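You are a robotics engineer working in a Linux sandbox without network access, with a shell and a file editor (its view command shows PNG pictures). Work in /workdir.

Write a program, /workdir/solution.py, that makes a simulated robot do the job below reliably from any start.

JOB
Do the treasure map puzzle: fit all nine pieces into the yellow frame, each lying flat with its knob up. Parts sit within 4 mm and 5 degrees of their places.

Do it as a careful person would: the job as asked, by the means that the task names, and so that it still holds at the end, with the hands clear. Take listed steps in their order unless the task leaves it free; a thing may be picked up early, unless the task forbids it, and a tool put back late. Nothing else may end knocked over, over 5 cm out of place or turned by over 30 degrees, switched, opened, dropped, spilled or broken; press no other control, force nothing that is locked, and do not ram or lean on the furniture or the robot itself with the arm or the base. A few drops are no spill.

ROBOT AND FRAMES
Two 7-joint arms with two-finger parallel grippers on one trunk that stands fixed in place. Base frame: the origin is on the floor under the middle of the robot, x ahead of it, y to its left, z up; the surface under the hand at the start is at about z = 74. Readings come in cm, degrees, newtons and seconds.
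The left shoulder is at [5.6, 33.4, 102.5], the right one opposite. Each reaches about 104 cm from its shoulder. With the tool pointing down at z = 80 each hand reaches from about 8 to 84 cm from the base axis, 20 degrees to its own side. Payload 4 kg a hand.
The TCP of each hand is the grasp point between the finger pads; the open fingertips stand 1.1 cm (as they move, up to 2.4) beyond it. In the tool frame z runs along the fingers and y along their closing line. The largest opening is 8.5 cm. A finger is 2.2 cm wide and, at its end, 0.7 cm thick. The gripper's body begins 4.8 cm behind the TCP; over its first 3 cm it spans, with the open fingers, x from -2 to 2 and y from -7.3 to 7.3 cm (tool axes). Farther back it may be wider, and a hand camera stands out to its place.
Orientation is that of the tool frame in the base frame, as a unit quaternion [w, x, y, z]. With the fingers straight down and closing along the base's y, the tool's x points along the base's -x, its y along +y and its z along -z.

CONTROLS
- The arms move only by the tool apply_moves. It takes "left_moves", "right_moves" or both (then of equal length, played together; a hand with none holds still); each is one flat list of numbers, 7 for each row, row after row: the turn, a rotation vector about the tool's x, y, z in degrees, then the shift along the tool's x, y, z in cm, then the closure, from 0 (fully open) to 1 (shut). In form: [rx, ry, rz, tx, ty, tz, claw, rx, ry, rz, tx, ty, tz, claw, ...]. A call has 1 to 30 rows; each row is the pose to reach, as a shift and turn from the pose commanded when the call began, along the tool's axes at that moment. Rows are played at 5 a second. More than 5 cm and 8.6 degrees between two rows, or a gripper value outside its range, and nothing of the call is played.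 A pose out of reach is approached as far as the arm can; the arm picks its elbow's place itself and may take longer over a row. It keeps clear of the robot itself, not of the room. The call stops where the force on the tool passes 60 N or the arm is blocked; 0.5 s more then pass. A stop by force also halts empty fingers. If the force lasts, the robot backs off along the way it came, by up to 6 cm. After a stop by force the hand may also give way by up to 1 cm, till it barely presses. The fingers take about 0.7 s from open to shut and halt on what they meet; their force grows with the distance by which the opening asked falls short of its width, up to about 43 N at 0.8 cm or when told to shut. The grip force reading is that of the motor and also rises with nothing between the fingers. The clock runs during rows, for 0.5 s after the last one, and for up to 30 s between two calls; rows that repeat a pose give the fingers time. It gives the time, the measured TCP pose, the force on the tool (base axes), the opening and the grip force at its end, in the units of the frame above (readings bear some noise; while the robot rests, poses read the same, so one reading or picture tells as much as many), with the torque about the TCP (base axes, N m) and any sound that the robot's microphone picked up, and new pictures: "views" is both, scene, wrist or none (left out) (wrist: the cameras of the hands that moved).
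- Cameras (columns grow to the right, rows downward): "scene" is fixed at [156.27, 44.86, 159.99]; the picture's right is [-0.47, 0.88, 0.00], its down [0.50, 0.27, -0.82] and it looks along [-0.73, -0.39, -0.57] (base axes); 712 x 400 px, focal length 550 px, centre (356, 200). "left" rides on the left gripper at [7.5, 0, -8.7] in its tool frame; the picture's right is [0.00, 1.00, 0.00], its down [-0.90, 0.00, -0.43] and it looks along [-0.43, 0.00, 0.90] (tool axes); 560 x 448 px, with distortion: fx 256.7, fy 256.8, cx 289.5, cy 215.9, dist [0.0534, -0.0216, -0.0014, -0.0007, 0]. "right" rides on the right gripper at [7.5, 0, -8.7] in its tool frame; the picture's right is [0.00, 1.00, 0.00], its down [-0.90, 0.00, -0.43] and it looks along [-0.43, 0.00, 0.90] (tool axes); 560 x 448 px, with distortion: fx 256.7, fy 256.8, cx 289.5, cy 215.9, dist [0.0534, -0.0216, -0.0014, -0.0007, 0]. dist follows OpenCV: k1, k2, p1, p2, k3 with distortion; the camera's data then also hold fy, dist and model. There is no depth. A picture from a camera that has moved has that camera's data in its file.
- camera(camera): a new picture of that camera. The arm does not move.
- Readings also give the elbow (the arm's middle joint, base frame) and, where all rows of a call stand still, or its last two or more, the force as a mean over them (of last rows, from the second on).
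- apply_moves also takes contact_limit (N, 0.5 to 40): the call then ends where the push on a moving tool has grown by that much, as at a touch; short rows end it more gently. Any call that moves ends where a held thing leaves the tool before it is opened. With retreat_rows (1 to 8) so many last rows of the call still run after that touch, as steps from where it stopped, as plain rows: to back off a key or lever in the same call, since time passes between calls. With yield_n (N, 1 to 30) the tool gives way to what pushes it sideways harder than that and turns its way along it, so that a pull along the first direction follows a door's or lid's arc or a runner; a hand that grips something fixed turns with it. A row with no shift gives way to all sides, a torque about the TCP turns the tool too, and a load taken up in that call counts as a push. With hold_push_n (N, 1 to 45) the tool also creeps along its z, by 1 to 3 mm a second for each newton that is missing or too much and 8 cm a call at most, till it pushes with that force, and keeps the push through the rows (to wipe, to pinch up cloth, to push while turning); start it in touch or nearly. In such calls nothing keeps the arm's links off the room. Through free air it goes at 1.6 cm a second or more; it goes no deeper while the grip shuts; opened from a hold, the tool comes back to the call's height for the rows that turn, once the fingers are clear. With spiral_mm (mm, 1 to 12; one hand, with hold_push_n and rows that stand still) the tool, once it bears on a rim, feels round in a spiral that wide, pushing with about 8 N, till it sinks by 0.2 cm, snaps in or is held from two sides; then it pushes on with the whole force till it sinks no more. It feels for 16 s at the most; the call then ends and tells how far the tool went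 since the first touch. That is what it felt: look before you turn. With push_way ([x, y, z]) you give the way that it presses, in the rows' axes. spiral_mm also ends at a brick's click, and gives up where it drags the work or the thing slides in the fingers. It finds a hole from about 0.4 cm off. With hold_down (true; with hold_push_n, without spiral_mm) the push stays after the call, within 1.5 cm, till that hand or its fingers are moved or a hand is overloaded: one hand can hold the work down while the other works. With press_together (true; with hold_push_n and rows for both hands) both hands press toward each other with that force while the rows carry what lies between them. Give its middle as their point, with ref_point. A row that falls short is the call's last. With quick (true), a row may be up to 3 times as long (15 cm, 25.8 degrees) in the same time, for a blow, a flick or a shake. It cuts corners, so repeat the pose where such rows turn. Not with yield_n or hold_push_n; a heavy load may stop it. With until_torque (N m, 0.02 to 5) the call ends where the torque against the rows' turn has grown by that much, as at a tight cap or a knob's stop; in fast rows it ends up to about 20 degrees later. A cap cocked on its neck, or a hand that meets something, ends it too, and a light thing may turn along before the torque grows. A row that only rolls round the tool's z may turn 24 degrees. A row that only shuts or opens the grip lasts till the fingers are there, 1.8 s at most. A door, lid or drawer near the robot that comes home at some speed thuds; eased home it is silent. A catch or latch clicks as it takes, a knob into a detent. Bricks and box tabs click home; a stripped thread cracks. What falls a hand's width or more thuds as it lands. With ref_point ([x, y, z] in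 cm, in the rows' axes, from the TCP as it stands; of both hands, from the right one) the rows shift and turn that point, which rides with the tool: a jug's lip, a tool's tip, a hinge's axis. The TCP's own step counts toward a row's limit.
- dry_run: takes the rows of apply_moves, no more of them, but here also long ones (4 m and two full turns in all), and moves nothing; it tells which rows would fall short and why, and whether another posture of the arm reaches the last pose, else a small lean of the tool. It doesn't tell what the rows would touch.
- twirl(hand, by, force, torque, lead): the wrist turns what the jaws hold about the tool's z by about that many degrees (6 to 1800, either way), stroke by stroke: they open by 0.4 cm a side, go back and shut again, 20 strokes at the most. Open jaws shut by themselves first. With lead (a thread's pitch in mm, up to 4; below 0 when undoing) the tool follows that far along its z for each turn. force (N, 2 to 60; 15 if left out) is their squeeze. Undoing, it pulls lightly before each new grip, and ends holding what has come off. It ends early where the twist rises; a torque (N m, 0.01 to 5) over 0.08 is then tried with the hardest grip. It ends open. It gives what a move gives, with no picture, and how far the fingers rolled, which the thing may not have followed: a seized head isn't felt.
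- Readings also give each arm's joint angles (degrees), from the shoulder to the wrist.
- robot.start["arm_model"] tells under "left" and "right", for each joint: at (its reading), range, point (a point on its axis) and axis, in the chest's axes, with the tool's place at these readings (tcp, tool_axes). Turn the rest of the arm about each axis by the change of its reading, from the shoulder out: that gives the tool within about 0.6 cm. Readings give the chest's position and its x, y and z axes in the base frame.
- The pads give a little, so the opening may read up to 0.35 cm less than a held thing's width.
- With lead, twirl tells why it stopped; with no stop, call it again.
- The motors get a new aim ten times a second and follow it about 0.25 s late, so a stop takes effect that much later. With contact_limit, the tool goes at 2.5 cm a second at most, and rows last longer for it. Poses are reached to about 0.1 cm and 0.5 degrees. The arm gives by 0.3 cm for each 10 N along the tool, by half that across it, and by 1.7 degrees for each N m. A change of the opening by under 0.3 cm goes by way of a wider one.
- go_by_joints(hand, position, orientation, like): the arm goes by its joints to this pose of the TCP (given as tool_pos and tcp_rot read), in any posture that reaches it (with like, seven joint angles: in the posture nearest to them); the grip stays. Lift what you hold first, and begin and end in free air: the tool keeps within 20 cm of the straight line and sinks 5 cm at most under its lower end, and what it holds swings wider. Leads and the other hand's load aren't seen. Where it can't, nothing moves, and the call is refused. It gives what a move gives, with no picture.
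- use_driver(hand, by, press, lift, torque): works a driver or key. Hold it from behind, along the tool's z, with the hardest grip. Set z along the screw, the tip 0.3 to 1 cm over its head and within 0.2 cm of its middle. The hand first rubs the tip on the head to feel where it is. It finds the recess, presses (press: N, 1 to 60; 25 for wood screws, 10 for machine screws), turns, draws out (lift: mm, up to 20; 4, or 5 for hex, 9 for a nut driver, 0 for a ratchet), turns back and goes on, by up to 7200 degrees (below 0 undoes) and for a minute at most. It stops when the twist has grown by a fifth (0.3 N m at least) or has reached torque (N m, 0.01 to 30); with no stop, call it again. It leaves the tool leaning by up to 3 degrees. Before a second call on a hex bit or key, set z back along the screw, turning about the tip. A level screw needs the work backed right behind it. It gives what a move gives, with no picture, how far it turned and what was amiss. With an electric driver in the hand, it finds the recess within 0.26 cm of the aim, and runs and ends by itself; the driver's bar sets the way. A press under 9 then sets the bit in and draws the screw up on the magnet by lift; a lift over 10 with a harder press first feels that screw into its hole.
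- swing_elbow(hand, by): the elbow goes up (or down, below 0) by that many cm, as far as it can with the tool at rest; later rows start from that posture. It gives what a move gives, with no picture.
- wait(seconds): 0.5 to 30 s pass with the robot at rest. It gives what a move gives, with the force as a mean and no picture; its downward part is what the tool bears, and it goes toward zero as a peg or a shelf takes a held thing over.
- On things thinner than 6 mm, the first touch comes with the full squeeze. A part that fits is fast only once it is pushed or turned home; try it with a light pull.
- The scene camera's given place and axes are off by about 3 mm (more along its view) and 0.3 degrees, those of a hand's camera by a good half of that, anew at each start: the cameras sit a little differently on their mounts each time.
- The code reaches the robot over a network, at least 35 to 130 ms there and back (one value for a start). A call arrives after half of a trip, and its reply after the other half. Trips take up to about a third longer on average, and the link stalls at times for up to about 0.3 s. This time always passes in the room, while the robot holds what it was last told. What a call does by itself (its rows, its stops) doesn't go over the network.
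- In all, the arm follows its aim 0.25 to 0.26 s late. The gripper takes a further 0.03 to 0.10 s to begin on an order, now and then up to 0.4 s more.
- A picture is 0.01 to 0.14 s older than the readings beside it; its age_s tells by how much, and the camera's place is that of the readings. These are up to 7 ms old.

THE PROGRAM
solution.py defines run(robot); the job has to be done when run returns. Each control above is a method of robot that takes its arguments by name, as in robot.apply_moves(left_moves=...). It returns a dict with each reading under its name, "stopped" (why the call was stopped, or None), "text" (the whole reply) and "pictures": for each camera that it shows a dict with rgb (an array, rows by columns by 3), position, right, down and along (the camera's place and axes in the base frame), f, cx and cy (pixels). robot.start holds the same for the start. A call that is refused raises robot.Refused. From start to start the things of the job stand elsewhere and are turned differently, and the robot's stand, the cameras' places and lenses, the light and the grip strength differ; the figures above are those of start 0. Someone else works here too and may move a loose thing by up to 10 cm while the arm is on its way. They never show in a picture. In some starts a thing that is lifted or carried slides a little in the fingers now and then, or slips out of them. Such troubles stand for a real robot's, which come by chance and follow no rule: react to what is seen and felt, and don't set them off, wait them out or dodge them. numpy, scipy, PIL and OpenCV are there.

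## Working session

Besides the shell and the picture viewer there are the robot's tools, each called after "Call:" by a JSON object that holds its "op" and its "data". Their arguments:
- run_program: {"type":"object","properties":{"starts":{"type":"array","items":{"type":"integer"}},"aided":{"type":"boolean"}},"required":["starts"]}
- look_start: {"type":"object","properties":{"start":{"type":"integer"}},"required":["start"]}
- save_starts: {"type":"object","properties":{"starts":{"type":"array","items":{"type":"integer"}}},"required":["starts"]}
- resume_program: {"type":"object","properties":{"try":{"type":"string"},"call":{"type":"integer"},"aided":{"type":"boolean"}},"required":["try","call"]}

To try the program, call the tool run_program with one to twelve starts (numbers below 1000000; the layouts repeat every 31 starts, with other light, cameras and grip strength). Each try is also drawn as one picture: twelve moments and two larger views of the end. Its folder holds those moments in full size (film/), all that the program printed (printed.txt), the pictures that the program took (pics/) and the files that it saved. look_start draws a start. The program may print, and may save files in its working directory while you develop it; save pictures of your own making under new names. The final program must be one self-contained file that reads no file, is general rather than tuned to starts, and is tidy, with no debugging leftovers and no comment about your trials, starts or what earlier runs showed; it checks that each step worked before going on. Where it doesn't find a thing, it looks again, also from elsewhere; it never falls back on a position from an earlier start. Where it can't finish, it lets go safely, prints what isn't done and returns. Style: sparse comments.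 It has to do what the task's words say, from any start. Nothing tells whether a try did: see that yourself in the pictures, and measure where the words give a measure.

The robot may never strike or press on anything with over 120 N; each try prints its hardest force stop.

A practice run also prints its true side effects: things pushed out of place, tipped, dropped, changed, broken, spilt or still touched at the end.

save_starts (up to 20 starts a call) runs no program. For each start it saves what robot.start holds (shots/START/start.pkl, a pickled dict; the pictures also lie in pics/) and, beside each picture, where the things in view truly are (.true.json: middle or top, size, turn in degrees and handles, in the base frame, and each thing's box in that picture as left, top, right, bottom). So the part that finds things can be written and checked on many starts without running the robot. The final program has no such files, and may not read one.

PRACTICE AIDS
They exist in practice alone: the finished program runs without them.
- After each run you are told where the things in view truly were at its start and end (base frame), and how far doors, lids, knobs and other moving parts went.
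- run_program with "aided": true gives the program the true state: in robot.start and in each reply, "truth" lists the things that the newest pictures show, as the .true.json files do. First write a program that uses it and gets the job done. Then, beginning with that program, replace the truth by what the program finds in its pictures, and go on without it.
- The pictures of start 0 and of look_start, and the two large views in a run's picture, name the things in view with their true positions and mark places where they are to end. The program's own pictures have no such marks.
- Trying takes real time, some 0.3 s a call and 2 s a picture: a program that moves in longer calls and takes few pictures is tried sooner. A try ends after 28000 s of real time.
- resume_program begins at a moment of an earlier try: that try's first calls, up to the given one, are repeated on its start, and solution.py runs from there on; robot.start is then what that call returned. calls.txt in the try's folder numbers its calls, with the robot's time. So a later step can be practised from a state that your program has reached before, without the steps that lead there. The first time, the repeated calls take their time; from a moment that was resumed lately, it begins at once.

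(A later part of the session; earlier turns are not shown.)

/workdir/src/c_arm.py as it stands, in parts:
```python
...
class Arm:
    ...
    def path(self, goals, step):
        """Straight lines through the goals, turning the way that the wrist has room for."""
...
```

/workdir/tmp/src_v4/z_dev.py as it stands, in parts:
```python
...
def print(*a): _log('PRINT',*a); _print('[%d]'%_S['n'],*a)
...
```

Call:
{"op": "run_program", "data": {"starts": [3104,4127,5209,6324,7451,8563,9677,10789,11893,12916,14032,15147]}}

```text
start 3104: the program ran to its end; ended at 331 s after 127 calls; force stops 0; side effects: none; picture: runs/015_start3104/film.png
truly, at the start (base frame, cm): puzzle frame middle [57.4, -22.0, 74.7], turned -90.0 degrees; puzzle piece middle [50.3, -46.9, 76.0], turned 12.0 degrees; puzzle piece middle [61.4, -2.7, 76.0], turned -122.0 degrees; puzzle piece middle [51.1, -3.4, 76.0], turned 93.0 degrees; puzzle piece middle [59.5, -61.0, 76.0], turned 134.0 degrees; puzzle piece middle [60.7, -52.1, 76.0], turned -180.0 degrees; puzzle piece middle [60.4, 7.2, 76.0], turned 53.0 degrees; puzzle piece middle [60.7, -41.0, 76.0], turned -65.0 degrees; puzzle piece middle [50.7, 18.1, 76.0], turned -167.0 degrees; puzzle piece middle [51.0, 7.0, 76.0], turned -147.0 degrees; puzzle tray middle [55.6, 7.0, 74.7], turned -87.0 degrees; spare puzzle tray middle [55.8, -50.2, 74.7], turned -90.0 degrees; sponge middle [77.0, 15.0, 75.6]; clear game tray middle [84.0, -33.5, 75.3], turned -85.0 degrees; tumbler middle [78.0, -10.0, 78.6], turned -90.0 degrees; game box lid middle [84.9, -58.4, 77.7], turned to -0.0 degrees (shut 0.0, open 150.0)
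truly, at the end (base frame, cm): puzzle frame middle [57.4, -22.0, 74.7], turned -90.0 degrees; puzzle piece middle [52.9, -16.4, 75.9], turned -89.0 degrees; puzzle piece middle [53.3, -21.9, 75.9], turned -90.0 degrees; puzzle piece middle [52.7, -27.6, 75.9], turned -90.0 degrees; puzzle piece middle [57.5, -15.9, 75.9], turned -90.0 degrees; puzzle piece middle [57.2, -22.0, 75.9], turned -90.0 degrees; puzzle piece middle [57.1, -28.1, 75.9], turned -90.0 degrees; puzzle piece middle [61.4, -22.0, 75.9], turned -90.0 degrees; puzzle piece middle [61.9, -27.5, 75.9], turned -90.0 degrees; spare puzzle tray middle [55.8, -50.2, 74.7], turned -90.0 degrees
truly, parts that move: game box lid turns from 0 (shut) to 150 (open) degrees: -0 at the start, -0 to -0 on the way, -0 at the end
Setback: the piece of row 2, column 2 does not lie as it did
All nine pieces are fitted.

start 4127: the program ran to its end; ended at 385 s after 148 calls; force stops 0; side effects: none; picture: runs/015_start4127/film.png
truly, at the start (base frame, cm): puzzle frame middle [57.4, -22.0, 74.7], turned -90.0 degrees; puzzle piece middle [50.3, -46.9, 76.0], turned 12.0 degrees; puzzle piece middle [61.4, -2.7, 76.0], turned -122.0 degrees; puzzle piece middle [51.1, -3.4, 76.0], turned 93.0 degrees; puzzle piece middle [59.5, -61.0, 76.0], turned 134.0 degrees; puzzle piece middle [60.7, -52.1, 76.0], turned -180.0 degrees; puzzle piece middle [60.4, 7.2, 76.0], turned 53.0 degrees; puzzle piece middle [60.7, -41.0, 76.0], turned -65.0 degrees; puzzle piece middle [50.7, 18.1, 76.0], turned -167.0 degrees; puzzle piece middle [51.0, 7.0, 76.0], turned -147.0 degrees; puzzle tray middle [55.6, 7.0, 74.7], turned -87.0 degrees; sponge middle [77.0, 15.0, 75.6]; spare puzzle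 tray middle [55.8, -50.2, 74.7], turned -90.0 degrees; tumbler middle [78.0, -10.0, 78.6], turned -90.0 degrees
truly, at the end (base frame, cm): puzzle frame middle [57.4, -22.0, 74.7], turned -90.0 degrees; puzzle piece middle [52.8, -16.4, 75.9], turned -90.0 degrees; puzzle piece middle [53.3, -21.9, 75.9], turned -90.0 degrees; puzzle piece middle [52.7, -27.6, 75.9], turned -91.0 degrees; puzzle piece middle [57.5, -16.0, 75.9], turned -89.0 degrees; puzzle piece middle [57.2, -22.0, 75.9], turned -90.0 degrees; puzzle piece middle [57.2, -28.1, 75.9], turned -90.0 degrees; puzzle piece middle [62.0, -16.4, 75.9], turned -90.0 degrees; puzzle piece middle [61.5, -22.0, 75.9], turned -90.0 degrees; puzzle piece middle [62.0, -27.6, 75.9], turned -90.0 degrees; spare puzzle tray middle [55.8, -50.2, 74.7], turned -90.0 degrees
truly, parts that move: game box lid turns from 0 (shut) to 150 (open) degrees: -0 at the start, -0 to -0 on the way, -0 at the end
Setback: the piece slipped out of the fingers
Setback: the piece of row 3, column 3 does not lie as it did
All nine pieces are fitted.

start 5209: the program ran to its end; ended at 405 s after 153 calls; force stops 0; side effects: none; picture: runs/015_start5209/film.png
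truly, at the start (base frame, cm): puzzle frame middle [65.3, 0.6, 74.7], turned 2.0 degrees; puzzle piece middle [56.8, -13.6, 75.3], turned 24.0 degrees; puzzle piece middle [71.1, 18.2, 76.0], turned -13.0 degrees; puzzle piece middle [61.7, 19.5, 76.0], turned 89.0 degrees; puzzle piece middle [60.5, -43.7, 76.0], turned 141.0 degrees; puzzle piece middle [70.4, -43.4, 76.0], turned -115.0 degrees; puzzle piece middle [71.6, 29.4, 76.0], turned 49.0 degrees; puzzle piece middle [65.3, -22.9, 76.0], turned 177.0 degrees; puzzle piece middle [67.1, 39.6, 76.0], turned 149.0 degrees; puzzle piece middle [62.2, 29.9, 76.0], turned -151.0 degrees; puzzle tray middle [66.8, 29.6, 74.7], turned -91.0 degrees; spare puzzle tray middle [65.6, -32.5, 74.7], turned -88.0 degrees
truly, at the end (base frame, cm): puzzle frame middle [65.3, 0.6, 74.7], turned 2.0 degrees; puzzle piece middle [59.8, -4.1, 75.9], turned 2.0 degrees; puzzle piece middle [65.3, -3.6, 75.9], turned 1.0 degrees; puzzle piece middle [71.0, -4.0, 75.9], turned 1.0 degrees; puzzle piece middle [59.2, 0.4, 75.9], turned 2.0 degrees; puzzle piece middle [65.3, 0.3, 75.9], turned 2.0 degrees; puzzle piece middle [71.4, 0.4, 75.9], turned 2.0 degrees; puzzle piece middle [59.6, 5.1, 75.9], turned 2.0 degrees; puzzle piece middle [65.1, 4.6, 75.9], turned 1.0 degrees; puzzle piece middle [70.7, 5.3, 75.9], turned 2.0 degrees; spare puzzle tray middle [65.6, -32.5, 74.7], turned -88.0 degrees; puzzle tray middle [66.8, 29.6, 74.7], turned -91.0 degrees
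truly, parts that move: game box lid turns from 0 (shut) to 150 (open) degrees: -0 at the start, -0 to -0 on the way, -0 at the end
Setback: the fingers missed the knob
Setback: the piece slipped out of the fingers
All nine pieces are fitted.

start 6324: the program ran to its end; ended at 380 s after 140 calls; force stops 0; side effects: none; picture: runs/015_start6324/film.png
truly, at the start (base frame, cm): puzzle frame middle [66.3, -5.9, 74.7], turned 7.0 degrees; puzzle piece middle [62.2, -38.8, 76.0], turned 3.0 degrees; puzzle piece middle [72.4, 14.8, 76.0], turned -132.0 degrees; puzzle piece middle [62.2, 15.9, 76.0], turned 83.0 degrees; puzzle piece middle [65.2, -29.4, 76.0], turned -117.0 degrees; puzzle piece middle [72.1, -47.4, 76.0], turned 94.0 degrees; puzzle piece middle [73.1, 24.7, 76.0], turned 43.0 degrees; puzzle piece middle [61.8, -49.7, 76.0], turned 179.0 degrees; puzzle piece middle [66.9, 34.6, 76.0], turned -96.0 degrees; puzzle piece middle [63.8, 26.1, 76.0], turned -157.0 degrees; puzzle tray middle [68.3, 25.3, 74.7], turned -97.0 degrees
truly, at the end (base frame, cm): puzzle frame middle [66.3, -5.8, 74.7], turned 7.0 degrees; puzzle piece middle [61.2, -11.1, 75.9], turned 7.0 degrees; puzzle piece middle [66.5, -10.0, 75.9], turned 7.0 degrees; puzzle piece middle [72.3, -9.9, 75.9], turned 7.0 degrees; puzzle piece middle [60.2, -6.6, 75.9], turned 7.0 degrees; puzzle piece middle [66.2, -6.1, 75.9], turned 7.0 degrees; puzzle piece middle [72.3, -5.4, 75.9], turned 7.0 degrees; puzzle piece middle [60.2, -1.9, 75.9], turned 7.0 degrees; puzzle piece middle [65.7, -1.9, 75.9], turned 6.0 degrees; puzzle piece middle [71.2, -0.7, 75.9], turned 7.0 degrees; spare puzzle tray middle [66.8, -38.0, 74.7], turned -87.0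 degrees
truly, parts that move: game box lid turns from 0 (shut) to 150 (open) degrees: -0 at the start, -0 to -0 on the way, -0 at the end
All nine pieces are fitted.

start 7451: the program ran to its end; ended at 327 s after 126 calls; force stops 0; side effects: none; picture: runs/015_start7451/film.png
truly, at the start (base frame, cm): puzzle frame middle [62.7, -0.8, 74.7], turned -80.0 degrees; puzzle piece middle [59.0, -44.8, 76.0], turned -175.0 degrees; puzzle piece middle [66.3, 19.0, 76.0], turned -128.0 degrees; puzzle piece middle [55.6, 20.6, 76.0], turned -156.0 degrees; puzzle piece middle [57.1, -24.6, 76.0], turned -30.0 degrees; puzzle piece middle [58.7, -36.8, 76.0], turned 11.0 degrees; puzzle piece middle [66.4, 29.0, 76.0], turned 47.0 degrees; puzzle piece middle [67.2, -27.6, 76.0], turned 92.0 degrees; puzzle piece middle [62.4, 39.3, 76.0], turned 147.0 degrees; puzzle piece middle [57.1, 29.8, 76.0], turned -153.0 degrees; puzzle tray middle [61.6, 29.3, 74.7], turned -93.0 degrees; sponge middle [82.0, 35.0, 75.6]; spare puzzle tray middle [61.9, -34.0, 74.7], turned -90.0 degrees; tumbler middle [83.0, 10.0, 78.6], turned -90.0 degrees
truly, at the end (base frame, cm): puzzle frame middle [62.8, -0.7, 74.7], turned -80.0 degrees; puzzle piece middle [57.1, 4.1, 75.9], turned -80.0 degrees; puzzle piece middle [58.6, -1.3, 75.9], turned -79.0 degrees; puzzle piece middle [59.1, -7.0, 75.9], turned -80.0 degrees; puzzle piece middle [61.6, 5.3, 75.9], turned -81.0 degrees; puzzle piece middle [62.4, -0.7, 75.9], turned -79.0 degrees; puzzle piece middle [63.5, -6.7, 75.9], turned -81.0 degrees; puzzle piece middle [66.3, 5.6, 75.9], turned -79.0 degrees; puzzle piece middle [66.7, 0.1, 75.9], turned -80.0 degrees; puzzle piece middle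 [68.1, -5.3, 75.9], turned -80.0 degrees; spare puzzle tray middle [61.9, -34.0, 74.7], turned -90.0 degrees; puzzle tray middle [61.6, 29.3, 74.7], turned -93.0 degrees
truly, parts that move: game box lid turns from 0 (shut) to 150 (open) degrees: -0 at the start, -0 to -0 on the way, -0 at the end
All nine pieces are fitted.

start 8563: the program ran to its end; ended at 350 s after 131 calls; force stops 0; side effects: none; picture: runs/015_start8563/film.png
truly, at the start (base frame, cm): puzzle frame middle [68.1, -13.5, 74.7], turned -96.0 degrees; puzzle piece middle [65.3, -44.5, 76.0], turned -49.0 degrees; puzzle piece middle [74.9, 9.3, 76.0], turned -122.0 degrees; puzzle piece middle [64.7, 8.7, 76.0], turned 93.0 degrees; puzzle piece middle [61.5, -34.5, 76.0], turned -29.0 degrees; puzzle piece middle [70.1, -55.0, 76.0], turned -48.0 degrees; puzzle piece middle [74.9, 29.2, 76.0], turned 172.0 degrees; puzzle piece middle [71.2, -34.5, 76.0], turned -64.0 degrees; puzzle piece middle [63.7, 30.0, 76.0], turned -163.0 degrees; puzzle piece middle [64.5, 19.1, 76.0], turned -147.0 degrees; puzzle tray middle [69.1, 19.0, 74.7], turned -87.0 degrees
truly, at the end (base frame, cm): puzzle frame middle [68.3, -13.5, 74.7], turned -95.0 degrees; puzzle piece middle [64.2, -7.4, 75.9], turned -95.0 degrees; puzzle piece middle [64.2, -12.9, 75.9], turned -95.0 degrees; puzzle piece middle [63.0, -18.5, 75.9], turned -95.0 degrees; puzzle piece middle [68.8, -7.3, 75.9], turned -95.0 degrees; puzzle piece middle [68.0, -13.3, 75.9], turned -94.0 degrees; puzzle piece middle [67.5, -19.5, 75.9], turned -95.0 degrees; puzzle piece middle [73.4, -8.3, 75.9], turned -96.0 degrees; puzzle piece middle [72.3, -13.7, 75.9], turned -95.0 degrees; puzzle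 piece middle [72.3, -19.4, 75.9], turned -95.0 degrees; spare puzzle tray middle [66.5, -43.8, 74.7], turned -89.0 degrees
truly, parts that move: game box lid turns from 0 (shut) to 150 (open) degrees: -0 at the start, -0 to -0 on the way, -0 at the end
All nine pieces are fitted.

start 9677: the program ran to its end; ended at 318 s after 122 calls; force stops 0; side effects: none; picture: runs/015_start9677/film.png
truly, at the start (base frame, cm): puzzle frame middle [66.0, -3.9, 74.7], turned 173.0 degrees; puzzle piece middle [60.4, -47.0, 76.0], turned 115.0 degrees; puzzle piece middle [72.4, 15.1, 76.0], turned -125.0 degrees; puzzle piece middle [71.5, 36.5, 76.0], turned -68.0 degrees; puzzle piece middle [62.3, -34.4, 76.0], turned 176.0 degrees; puzzle piece middle [73.6, -34.2, 76.0], turned -66.0 degrees; puzzle piece middle [72.0, 25.0, 76.0], turned 50.0 degrees; puzzle piece middle [69.1, -49.6, 76.0], turned 86.0 degrees; puzzle piece middle [62.4, 34.5, 76.0], turned 79.0 degrees; puzzle piece middle [62.6, 25.4, 76.0], turned -150.0 degrees; puzzle tray middle [67.2, 25.1, 74.7], turned -90.0 degrees
truly, at the end (base frame, cm): puzzle frame middle [66.0, -3.9, 74.7], turned 173.0 degrees; puzzle piece middle [72.2, 0.0, 75.9], turned 174.0 degrees; puzzle piece middle [66.7, 0.2, 75.9], turned 172.0 degrees; puzzle piece middle [61.0, 1.5, 75.9], turned 173.0 degrees; puzzle piece middle [72.1, -4.7, 75.9], turned 173.0 degrees; puzzle piece middle [66.1, -3.6, 75.9], turned 173.0 degrees; puzzle piece middle [60.1, -2.8, 75.9], turned 173.0 degrees; puzzle piece middle [71.0, -9.2, 75.9], turned 173.0 degrees; puzzle piece middle [65.6, -7.9, 75.9], turned 173.0 degrees; puzzle piece middle [60.1, -7.7, 75.9], turned 173.0 degrees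; spare puzzle tray middle [67.2, -39.6, 74.7], turned -92.0 degrees
truly, parts that move: game box lid turns from 0 (shut) to 150 (open) degrees: -0 at the start, -0 to -0 on the way, -0 at the end; dial turns from 0 (shut) to 355 (open) degrees: 0 at the start, 0 to 0 on the way, 0 at the end
All nine pieces are fitted.

start 10789: the program ran to its end; ended at 352 s after 133 calls; force stops 0; side effects: none; picture: runs/015_start10789/film.png
truly, at the start (base frame, cm): puzzle frame middle [65.3, 0.6, 74.7], turned 2.0 degrees; puzzle piece middle [56.8, -13.6, 75.3], turned 24.0 degrees; puzzle piece middle [71.1, 18.2, 76.0], turned -13.0 degrees; puzzle piece middle [61.7, 19.5, 76.0], turned 89.0 degrees; puzzle piece middle [60.5, -43.7, 76.0], turned 141.0 degrees; puzzle piece middle [70.4, -43.4, 76.0], turned -115.0 degrees; puzzle piece middle [71.6, 29.4, 76.0], turned 49.0 degrees; puzzle piece middle [65.3, -22.9, 76.0], turned 177.0 degrees; puzzle piece middle [67.1, 39.6, 76.0], turned 149.0 degrees; puzzle piece middle [62.2, 29.9, 76.0], turned -151.0 degrees; puzzle tray middle [66.8, 29.6, 74.7], turned -91.0 degrees; spare puzzle tray middle [65.6, -32.5, 74.7], turned -88.0 degrees
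truly, at the end (base frame, cm): puzzle frame middle [65.3, 0.5, 74.7], turned 2.0 degrees; puzzle piece middle [59.7, -4.2, 75.9], turned 2.0 degrees; puzzle piece middle [65.2, -3.7, 75.9], turned 2.0 degrees; puzzle piece middle [70.9, -4.1, 75.9], turned 1.0 degrees; puzzle piece middle [59.2, 0.3, 75.9], turned 1.0 degrees; puzzle piece middle [65.2, 0.2, 75.9], turned 1.0 degrees; puzzle piece middle [71.3, 0.4, 75.9], turned 1.0 degrees; puzzle piece middle [59.7, 5.0, 75.9], turned 1.0 degrees; puzzle piece middle [65.2, 4.5, 75.9], turned 1.0 degrees; puzzle piece middle [70.7, 5.2, 75.9], turned 1.0 degrees; spare puzzle tray middle [65.6, -32.5, 74.7], turned -88.0 degrees; puzzle tray middle [66.8, 29.6, 74.7], turned -91.0 degrees
truly, parts that move: game box lid turns from 0 (shut) to 150 (open) degrees: -0 at the start, -0 to -0 on the way, -0 at the end
All nine pieces are fitted.

start 11893: the program ran to its end; ended at 329 s after 124 calls; force stops 0; side effects: none; picture: runs/015_start11893/film.png
truly, at the start (base frame, cm): puzzle frame middle [68.8, -5.9, 74.7], turned -94.0 degrees; puzzle piece middle [67.5, -38.6, 76.0], turned 39.0 degrees; puzzle piece middle [70.4, 15.2, 76.0], turned -128.0 degrees; puzzle piece middle [55.1, 2.1, 75.2], turned 89.0 degrees; puzzle piece middle [62.6, -27.2, 76.0], turned -30.0 degrees; puzzle piece middle [67.1, -48.2, 76.0], turned 44.0 degrees; puzzle piece middle [70.4, 25.1, 76.0], turned 47.0 degrees; puzzle piece middle [72.3, -27.5, 76.0], turned -65.0 degrees; puzzle piece middle [63.3, 35.9, 76.0], turned -124.0 degrees; puzzle piece middle [59.5, 21.1, 76.0], turned -128.0 degrees; puzzle tray middle [65.6, 25.4, 74.7], turned -93.0 degrees; spare puzzle tray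 middle [67.4, -36.6, 74.7], turned -90.0 degrees
truly, at the end (base frame, cm): puzzle frame middle [68.8, -5.9, 74.7], turned -94.0 degrees; puzzle piece middle [64.7, 0.1, 75.9], turned -94.0 degrees; puzzle piece middle [64.7, -5.5, 75.9], turned -95.0 degrees; puzzle piece middle [63.8, -11.1, 75.9], turned -94.0 degrees; puzzle piece middle [69.4, 0.2, 75.9], turned -94.0 degrees; puzzle piece middle [68.6, -5.9, 75.9], turned -95.0 degrees; puzzle piece middle [68.2, -11.9, 75.9], turned -94.0 degrees; puzzle piece middle [73.9, -0.7, 75.9], turned -94.0 degrees; puzzle piece middle [72.9, -6.2, 75.9], turned -94.0 degrees; puzzle piece middle [73.0, -11.8, 75.9], turned -94.0 degrees; spare puzzle tray middle [67.4, -36.6, 74.7], turned -90.0 degrees
truly, parts that move: game box lid turns from 0 (shut) to 150 (open) degrees: -0 at the start, -0 to -0 on the way, -0 at the end
All nine pieces are fitted.

start 12916: the program ran to its end; ended at 331 s after 124 calls; force stops 0; side effects: none; picture: runs/015_start12916/film.png
truly, at the start (base frame, cm): puzzle frame middle [68.8, -5.9, 74.7], turned -94.0 degrees; puzzle piece middle [67.5, -38.6, 76.0], turned 39.0 degrees; puzzle piece middle [70.4, 15.2, 76.0], turned -128.0 degrees; puzzle piece middle [55.1, 2.1, 75.2], turned 89.0 degrees; puzzle piece middle [62.6, -27.2, 76.0], turned -30.0 degrees; puzzle piece middle [67.1, -48.2, 76.0], turned 44.0 degrees; puzzle piece middle [70.4, 25.1, 76.0], turned 47.0 degrees; puzzle piece middle [72.3, -27.5, 76.0], turned -65.0 degrees; puzzle piece middle [63.3, 35.9, 76.0], turned -124.0 degrees; puzzle piece middle [59.5, 21.1, 76.0], turned -128.0 degrees; puzzle tray middle [65.6, 25.4, 74.7], turned -93.0 degrees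; spare puzzle tray middle [67.4, -36.6, 74.7], turned -90.0 degrees
truly, at the end (base frame, cm): puzzle frame middle [68.9, -5.9, 74.7], turned -94.0 degrees; puzzle piece middle [64.7, 0.1, 75.9], turned -94.0 degrees; puzzle piece middle [64.7, -5.4, 75.9], turned -95.0 degrees; puzzle piece middle [63.7, -11.1, 75.9], turned -94.0 degrees; puzzle piece middle [69.3, 0.2, 75.9], turned -94.0 degrees; puzzle piece middle [68.5, -5.8, 75.9], turned -95.0 degrees; puzzle piece middle [68.1, -11.9, 75.9], turned -94.0 degrees; puzzle piece middle [73.9, -0.7, 75.9], turned -94.0 degrees; puzzle piece middle [72.8, -6.1, 75.9], turned -94.0 degrees; puzzle piece middle [72.9, -11.8, 75.9], turned -94.0 degrees; spare puzzle tray middle [67.4, -36.6, 74.7], turned -90.0 degrees
truly, parts that move: game box lid turns from 0 (shut) to 150 (open) degrees: -0 at the start, -0 to -0 on the way, -0 at the end
All nine pieces are fitted.

start 14032: the program ran to its end; ended at 427 s after 151 calls; force stops 0; side effects: none; picture: runs/015_start14032/film.png
truly, at the start (base frame, cm): puzzle frame middle [68.8, -5.9, 74.7], turned -94.0 degrees; puzzle piece middle [67.5, -38.6, 76.0], turned 39.0 degrees; puzzle piece middle [70.4, 15.2, 76.0], turned -128.0 degrees; puzzle piece middle [55.1, 2.1, 75.2], turned 89.0 degrees; puzzle piece middle [62.6, -27.2, 76.0], turned -30.0 degrees; puzzle piece middle [67.1, -48.2, 76.0], turned 44.0 degrees; puzzle piece middle [70.4, 25.1, 76.0], turned 47.0 degrees; puzzle piece middle [72.3, -27.5, 76.0], turned -65.0 degrees; puzzle piece middle [63.3, 36.0, 76.0], turned -124.0 degrees; puzzle piece middle [59.5, 21.1, 76.0], turned -128.0 degrees; puzzle tray middle [65.6, 25.4, 74.7], turned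 -93.0 degrees
truly, at the end (base frame, cm): puzzle frame middle [68.9, -5.9, 74.7], turned -94.0 degrees; puzzle piece middle [64.8, 0.1, 75.9], turned -94.0 degrees; puzzle piece middle [64.8, -5.4, 75.9], turned -94.0 degrees; puzzle piece middle [63.7, -11.1, 75.9], turned -95.0 degrees; puzzle piece middle [69.3, 0.2, 75.9], turned -94.0 degrees; puzzle piece middle [68.6, -5.8, 75.9], turned -94.0 degrees; puzzle piece middle [68.2, -11.9, 75.9], turned -95.0 degrees; puzzle piece middle [73.9, -0.6, 75.9], turned -94.0 degrees; puzzle piece middle [72.9, -6.1, 75.9], turned -94.0 degrees; puzzle piece middle [73.0, -11.8, 75.9], turned -94.0 degrees; spare puzzle tray middle [67.4, -36.6, 74.7], turned -90.0 degrees
truly, parts that move: game box lid turns from 0 (shut) to 150 (open) degrees: -0 at the start, -0 to -0 on the way, -0 at the end
Setback: the piece slipped out of the fingers
All nine pieces are fitted.

start 15147: the program ran to its end; ended at 363 s after 138 calls; force stops 0; side effects: none; picture: runs/015_start15147/film.png
truly, at the start (base frame, cm): puzzle frame middle [64.6, -15.4, 74.7], turned -95.0 degrees; puzzle piece middle [61.5, -54.0, 76.0], turned -123.0 degrees; puzzle piece middle [73.4, 4.0, 76.0], turned -127.0 degrees; puzzle piece middle [63.2, 10.1, 76.0], turned -114.0 degrees; puzzle piece middle [61.8, -39.4, 76.0], turned -174.0 degrees; puzzle piece middle [71.1, -47.2, 76.0], turned -180.0 degrees; puzzle piece middle [73.2, 13.9, 76.0], turned 48.0 degrees; puzzle piece middle [71.7, -39.0, 76.0], turned -94.0 degrees; puzzle piece middle [72.8, 24.7, 76.0], turned -176.0 degrees; puzzle piece middle [63.9, 24.1, 76.0], turned 111.0 degrees; puzzle tray middle [68.4, 14.1, 74.7], turned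 -92.0 degrees; spare puzzle tray middle [66.2, -45.3, 74.7], turned -90.0 degrees; sponge middle [87.0, 20.0, 75.6]
truly, at the end (base frame, cm): puzzle frame middle [64.5, -15.4, 74.7], turned -95.0 degrees; puzzle piece middle [60.4, -9.3, 75.9], turned -94.0 degrees; puzzle piece middle [60.4, -14.8, 75.9], turned -95.0 degrees; puzzle piece middle [59.4, -20.4, 75.9], turned -95.0 degrees; puzzle piece middle [65.1, -9.3, 75.9], turned -95.0 degrees; puzzle piece middle [64.2, -15.2, 75.9], turned -95.0 degrees; puzzle piece middle [63.8, -21.3, 75.9], turned -95.0 degrees; puzzle piece middle [69.6, -10.1, 75.9], turned -95.0 degrees; puzzle piece middle [68.5, -15.6, 75.9], turned -94.0 degrees; puzzle piece middle [68.6, -21.3, 75.9], turned -95.0 degrees; spare puzzle tray middle [66.2, -45.3, 74.7], turned -90.0 degrees
truly, parts that move: game box lid turns from 0 (shut) to 150 (open) degrees: -0 at the start, -0 to -0 on the way, -0 at the end
All nine pieces are fitted.
```

```bash
cd /workdir; ls runs/015_start3104 runs/015_start3104/film; ls runs/015_start3104/pics | tail -4; cat runs/015_start3104/printed.txt; tail -5 runs/015_start3104/calls.txt | cut -c1-200
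```

```text
runs/015_start3104:
calls.txt
film
film.png
pics
printed.txt
solution.py

runs/015_start3104/film:
00_0s.png
01_16s.png
02_40s.png
03_60s.png
04_79s.png
05_101s.png
06_131s.png
07_161s.png
08_191s.png
09_229s.png
10_287s.png
11_331s.png
159_right.json
159_right.png
160_right.json
160_right.png
Setback: the piece of row 2, column 2 does not lie as it did
All nine pieces are fitted.
123 320.8 s apply_moves
124 322.0 s apply_moves
125 323.4 s apply_moves
126 326.7 s apply_moves
127 330.6 s apply_moves
```

View /workdir/runs/015_start3104/film.png

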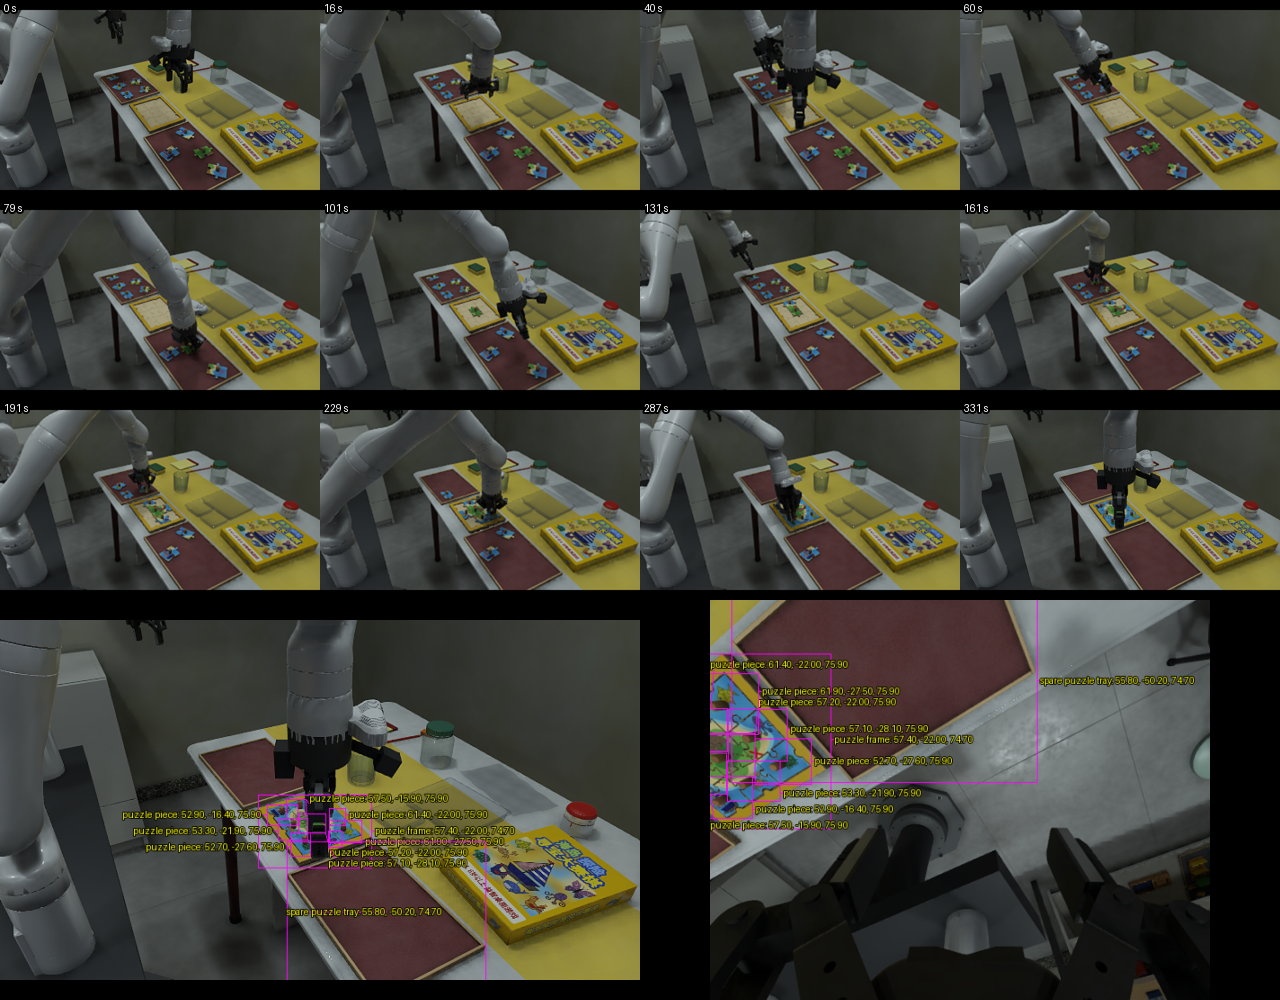

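```bash
cd /workdir && cat > tmp/last.py <<'E'
import sys,glob,json,os,numpy as np,cv2
tiles=[]
for run in sorted(glob.glob('/workdir/runs/%s_start*'%sys.argv[1]),key=lambda r:int(r.split('start')[-1])):
    pics=sorted(glob.glob(run+'/pics/*.png'),key=lambda p:int(os.path.basename(p).split('_')[0]))
    im=cv2.imread(pics[-1])[20:310,130:450].astype(float)
    im=cv2.resize((im*min(2.2,225/np.percentile(im,97))).clip(0,255).astype(np.uint8),None,fx=1.35,fy=1.35,interpolation=cv2.INTER_CUBIC)
    cv2.putText(im,run.split('start')[-1],(5,22),0,.7,(0,0,255),2); tiles.append(im)
while len(tiles)%4: tiles.append(0*tiles[0])
cv2.imwrite('/workdir/tmp/last.png',np.vstack([np.hstack(tiles[i:i+4]) for i in range(0,len(tiles),4)]))
E
python3 tmp/last.py 015
```

```text
(no output)
```

View /workdir/tmp/last.png

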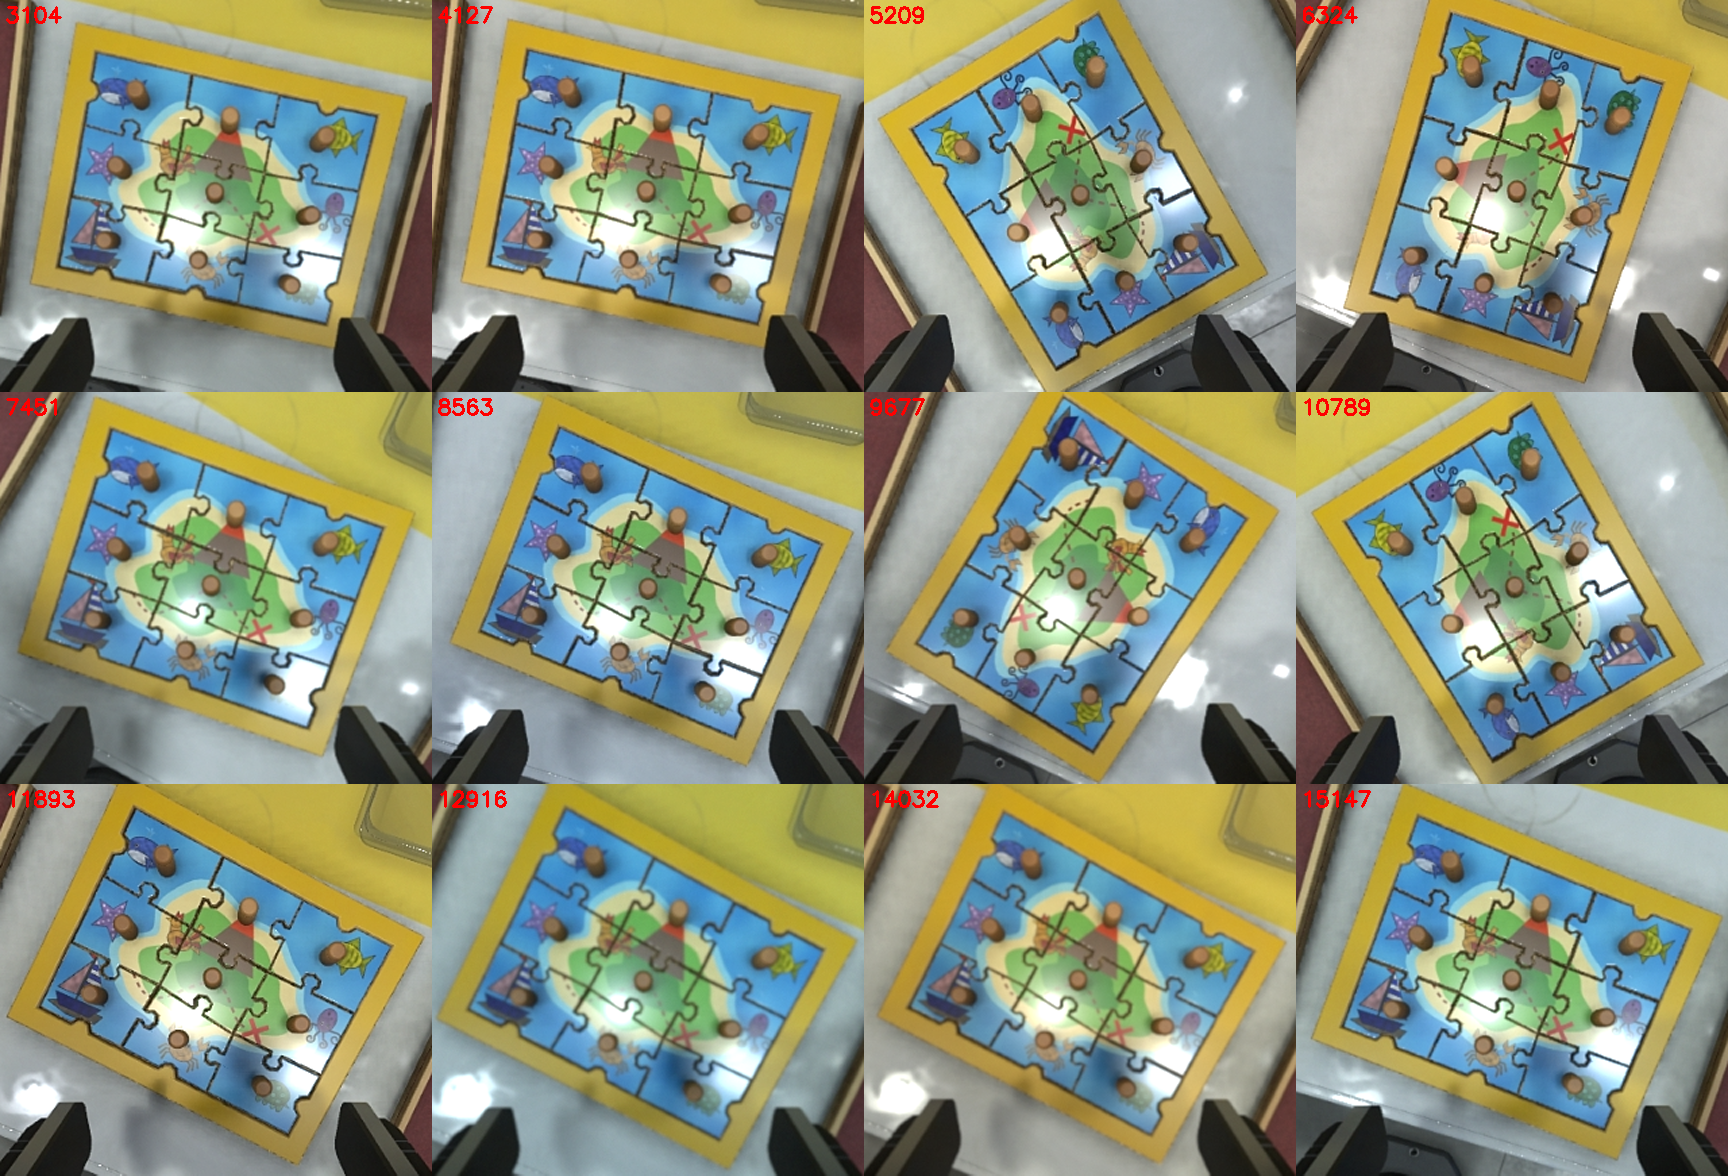

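```bash
cd /workdir && python3 -c "
L=[2,3,6,8,9,10,12,13,14,15,16,17,18,21,22,23,24,25,26,27,28,29,30]
print([l+31*(700+37*i) for i,l in enumerate(L)])"
python3 - <<'E'
import glob,os,cv2,numpy as np
pics=sorted(glob.glob('/workdir/runs/015_start5209/pics/*.png'),key=lambda p:int(os.path.basename(p).split('_')[0]))
T=[]
for p in pics:
    im=cv2.imread(p); im=cv2.resize(im,(200,160),interpolation=cv2.INTER_AREA); im=(im*1.4).clip(0,255).astype(np.uint8); cv2.putText(im,os.path.basename(p)[:-4],(2,12),0,.45,(0,255,255),1); T.append(im)
while len(T)%9: T.append(0*T[0])
cv2.imwrite('/workdir/tmp/seq.png',np.vstack([np.hstack(T[i:i+9]) for i in range(0,len(T),9)])); print(len(pics))
E
```

```text
[21702, 22850, 24000, 25149, 26297, 27445, 28594, 29742, 30890, 32038, 33186, 34334, 35482, 36632, 37780, 38928, 40076, 41224, 42372, 43520, 44668, 45816, 46964]
63
```

View /workdir/tmp/seq.png

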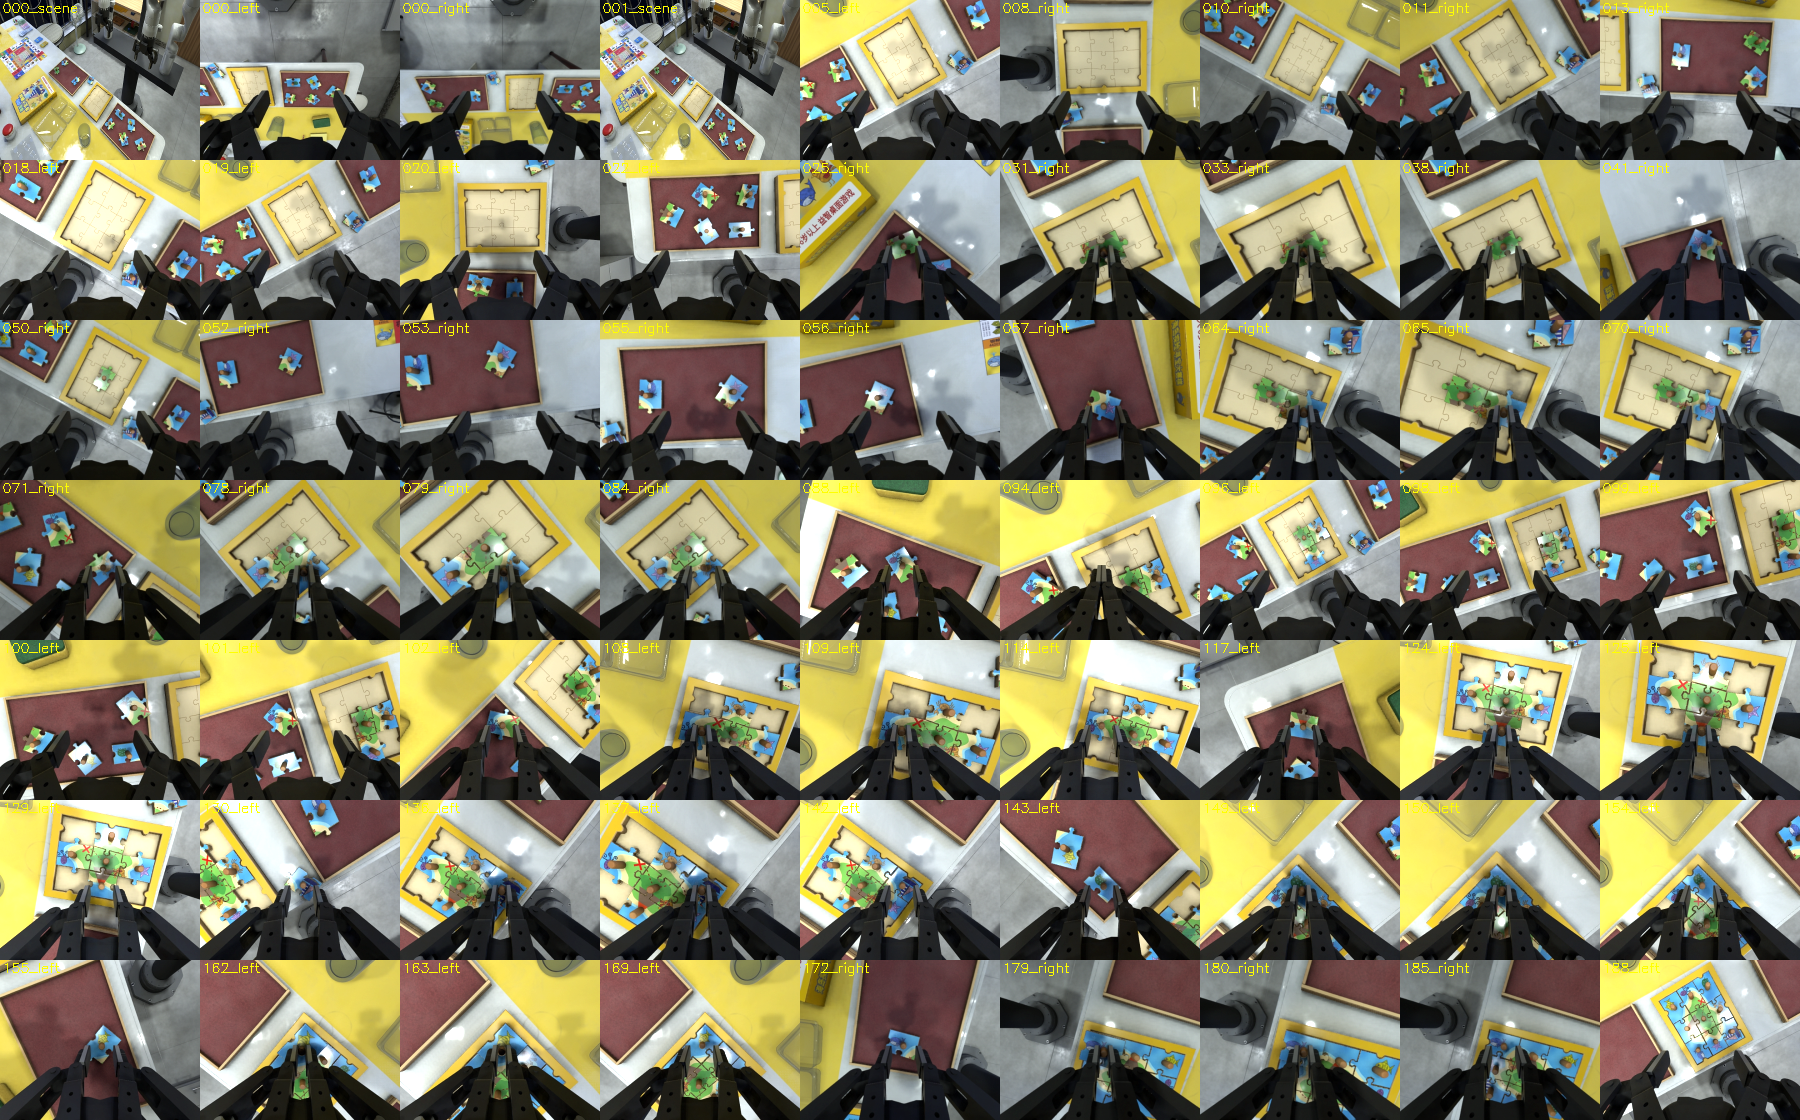

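```bash
cd /workdir && wc -l solution.py && md5sum solution.py && ls runs | tail -15 && cat tmp/last.py
```

```text
958 solution.py
0fcd35c6a59f54f15b79d32b056a3b79  solution.py
014_start28
014_start29
014_start30
015_start10789
015_start11893
015_start12916
015_start14032
015_start15147
015_start3104
015_start4127
015_start5209
015_start6324
015_start7451
015_start8563
015_start9677
import sys,glob,json,os,numpy as np,cv2
tiles=[]
for run in sorted(glob.glob('/workdir/runs/%s_start*'%sys.argv[1]),key=lambda r:int(r.split('start')[-1])):
    pics=sorted(glob.glob(run+'/pics/*.png'),key=lambda p:int(os.path.basename(p).split('_')[0]))
    im=cv2.imread(pics[-1])[20:310,130:450].astype(float)
    im=cv2.resize((im*min(2.2,225/np.percentile(im,97))).clip(0,255).astype(np.uint8),None,fx=1.35,fy=1.35,interpolation=cv2.INTER_CUBIC)
    cv2.putText(im,run.split('start')[-1],(5,22),0,.7,(0,0,255),2); tiles.append(im)
while len(tiles)%4: tiles.append(0*tiles[0])
cv2.imwrite('/workdir/tmp/last.png',np.vstack([np.hstack(tiles[i:i+4]) for i in range(0,len(tiles),4)]))
```

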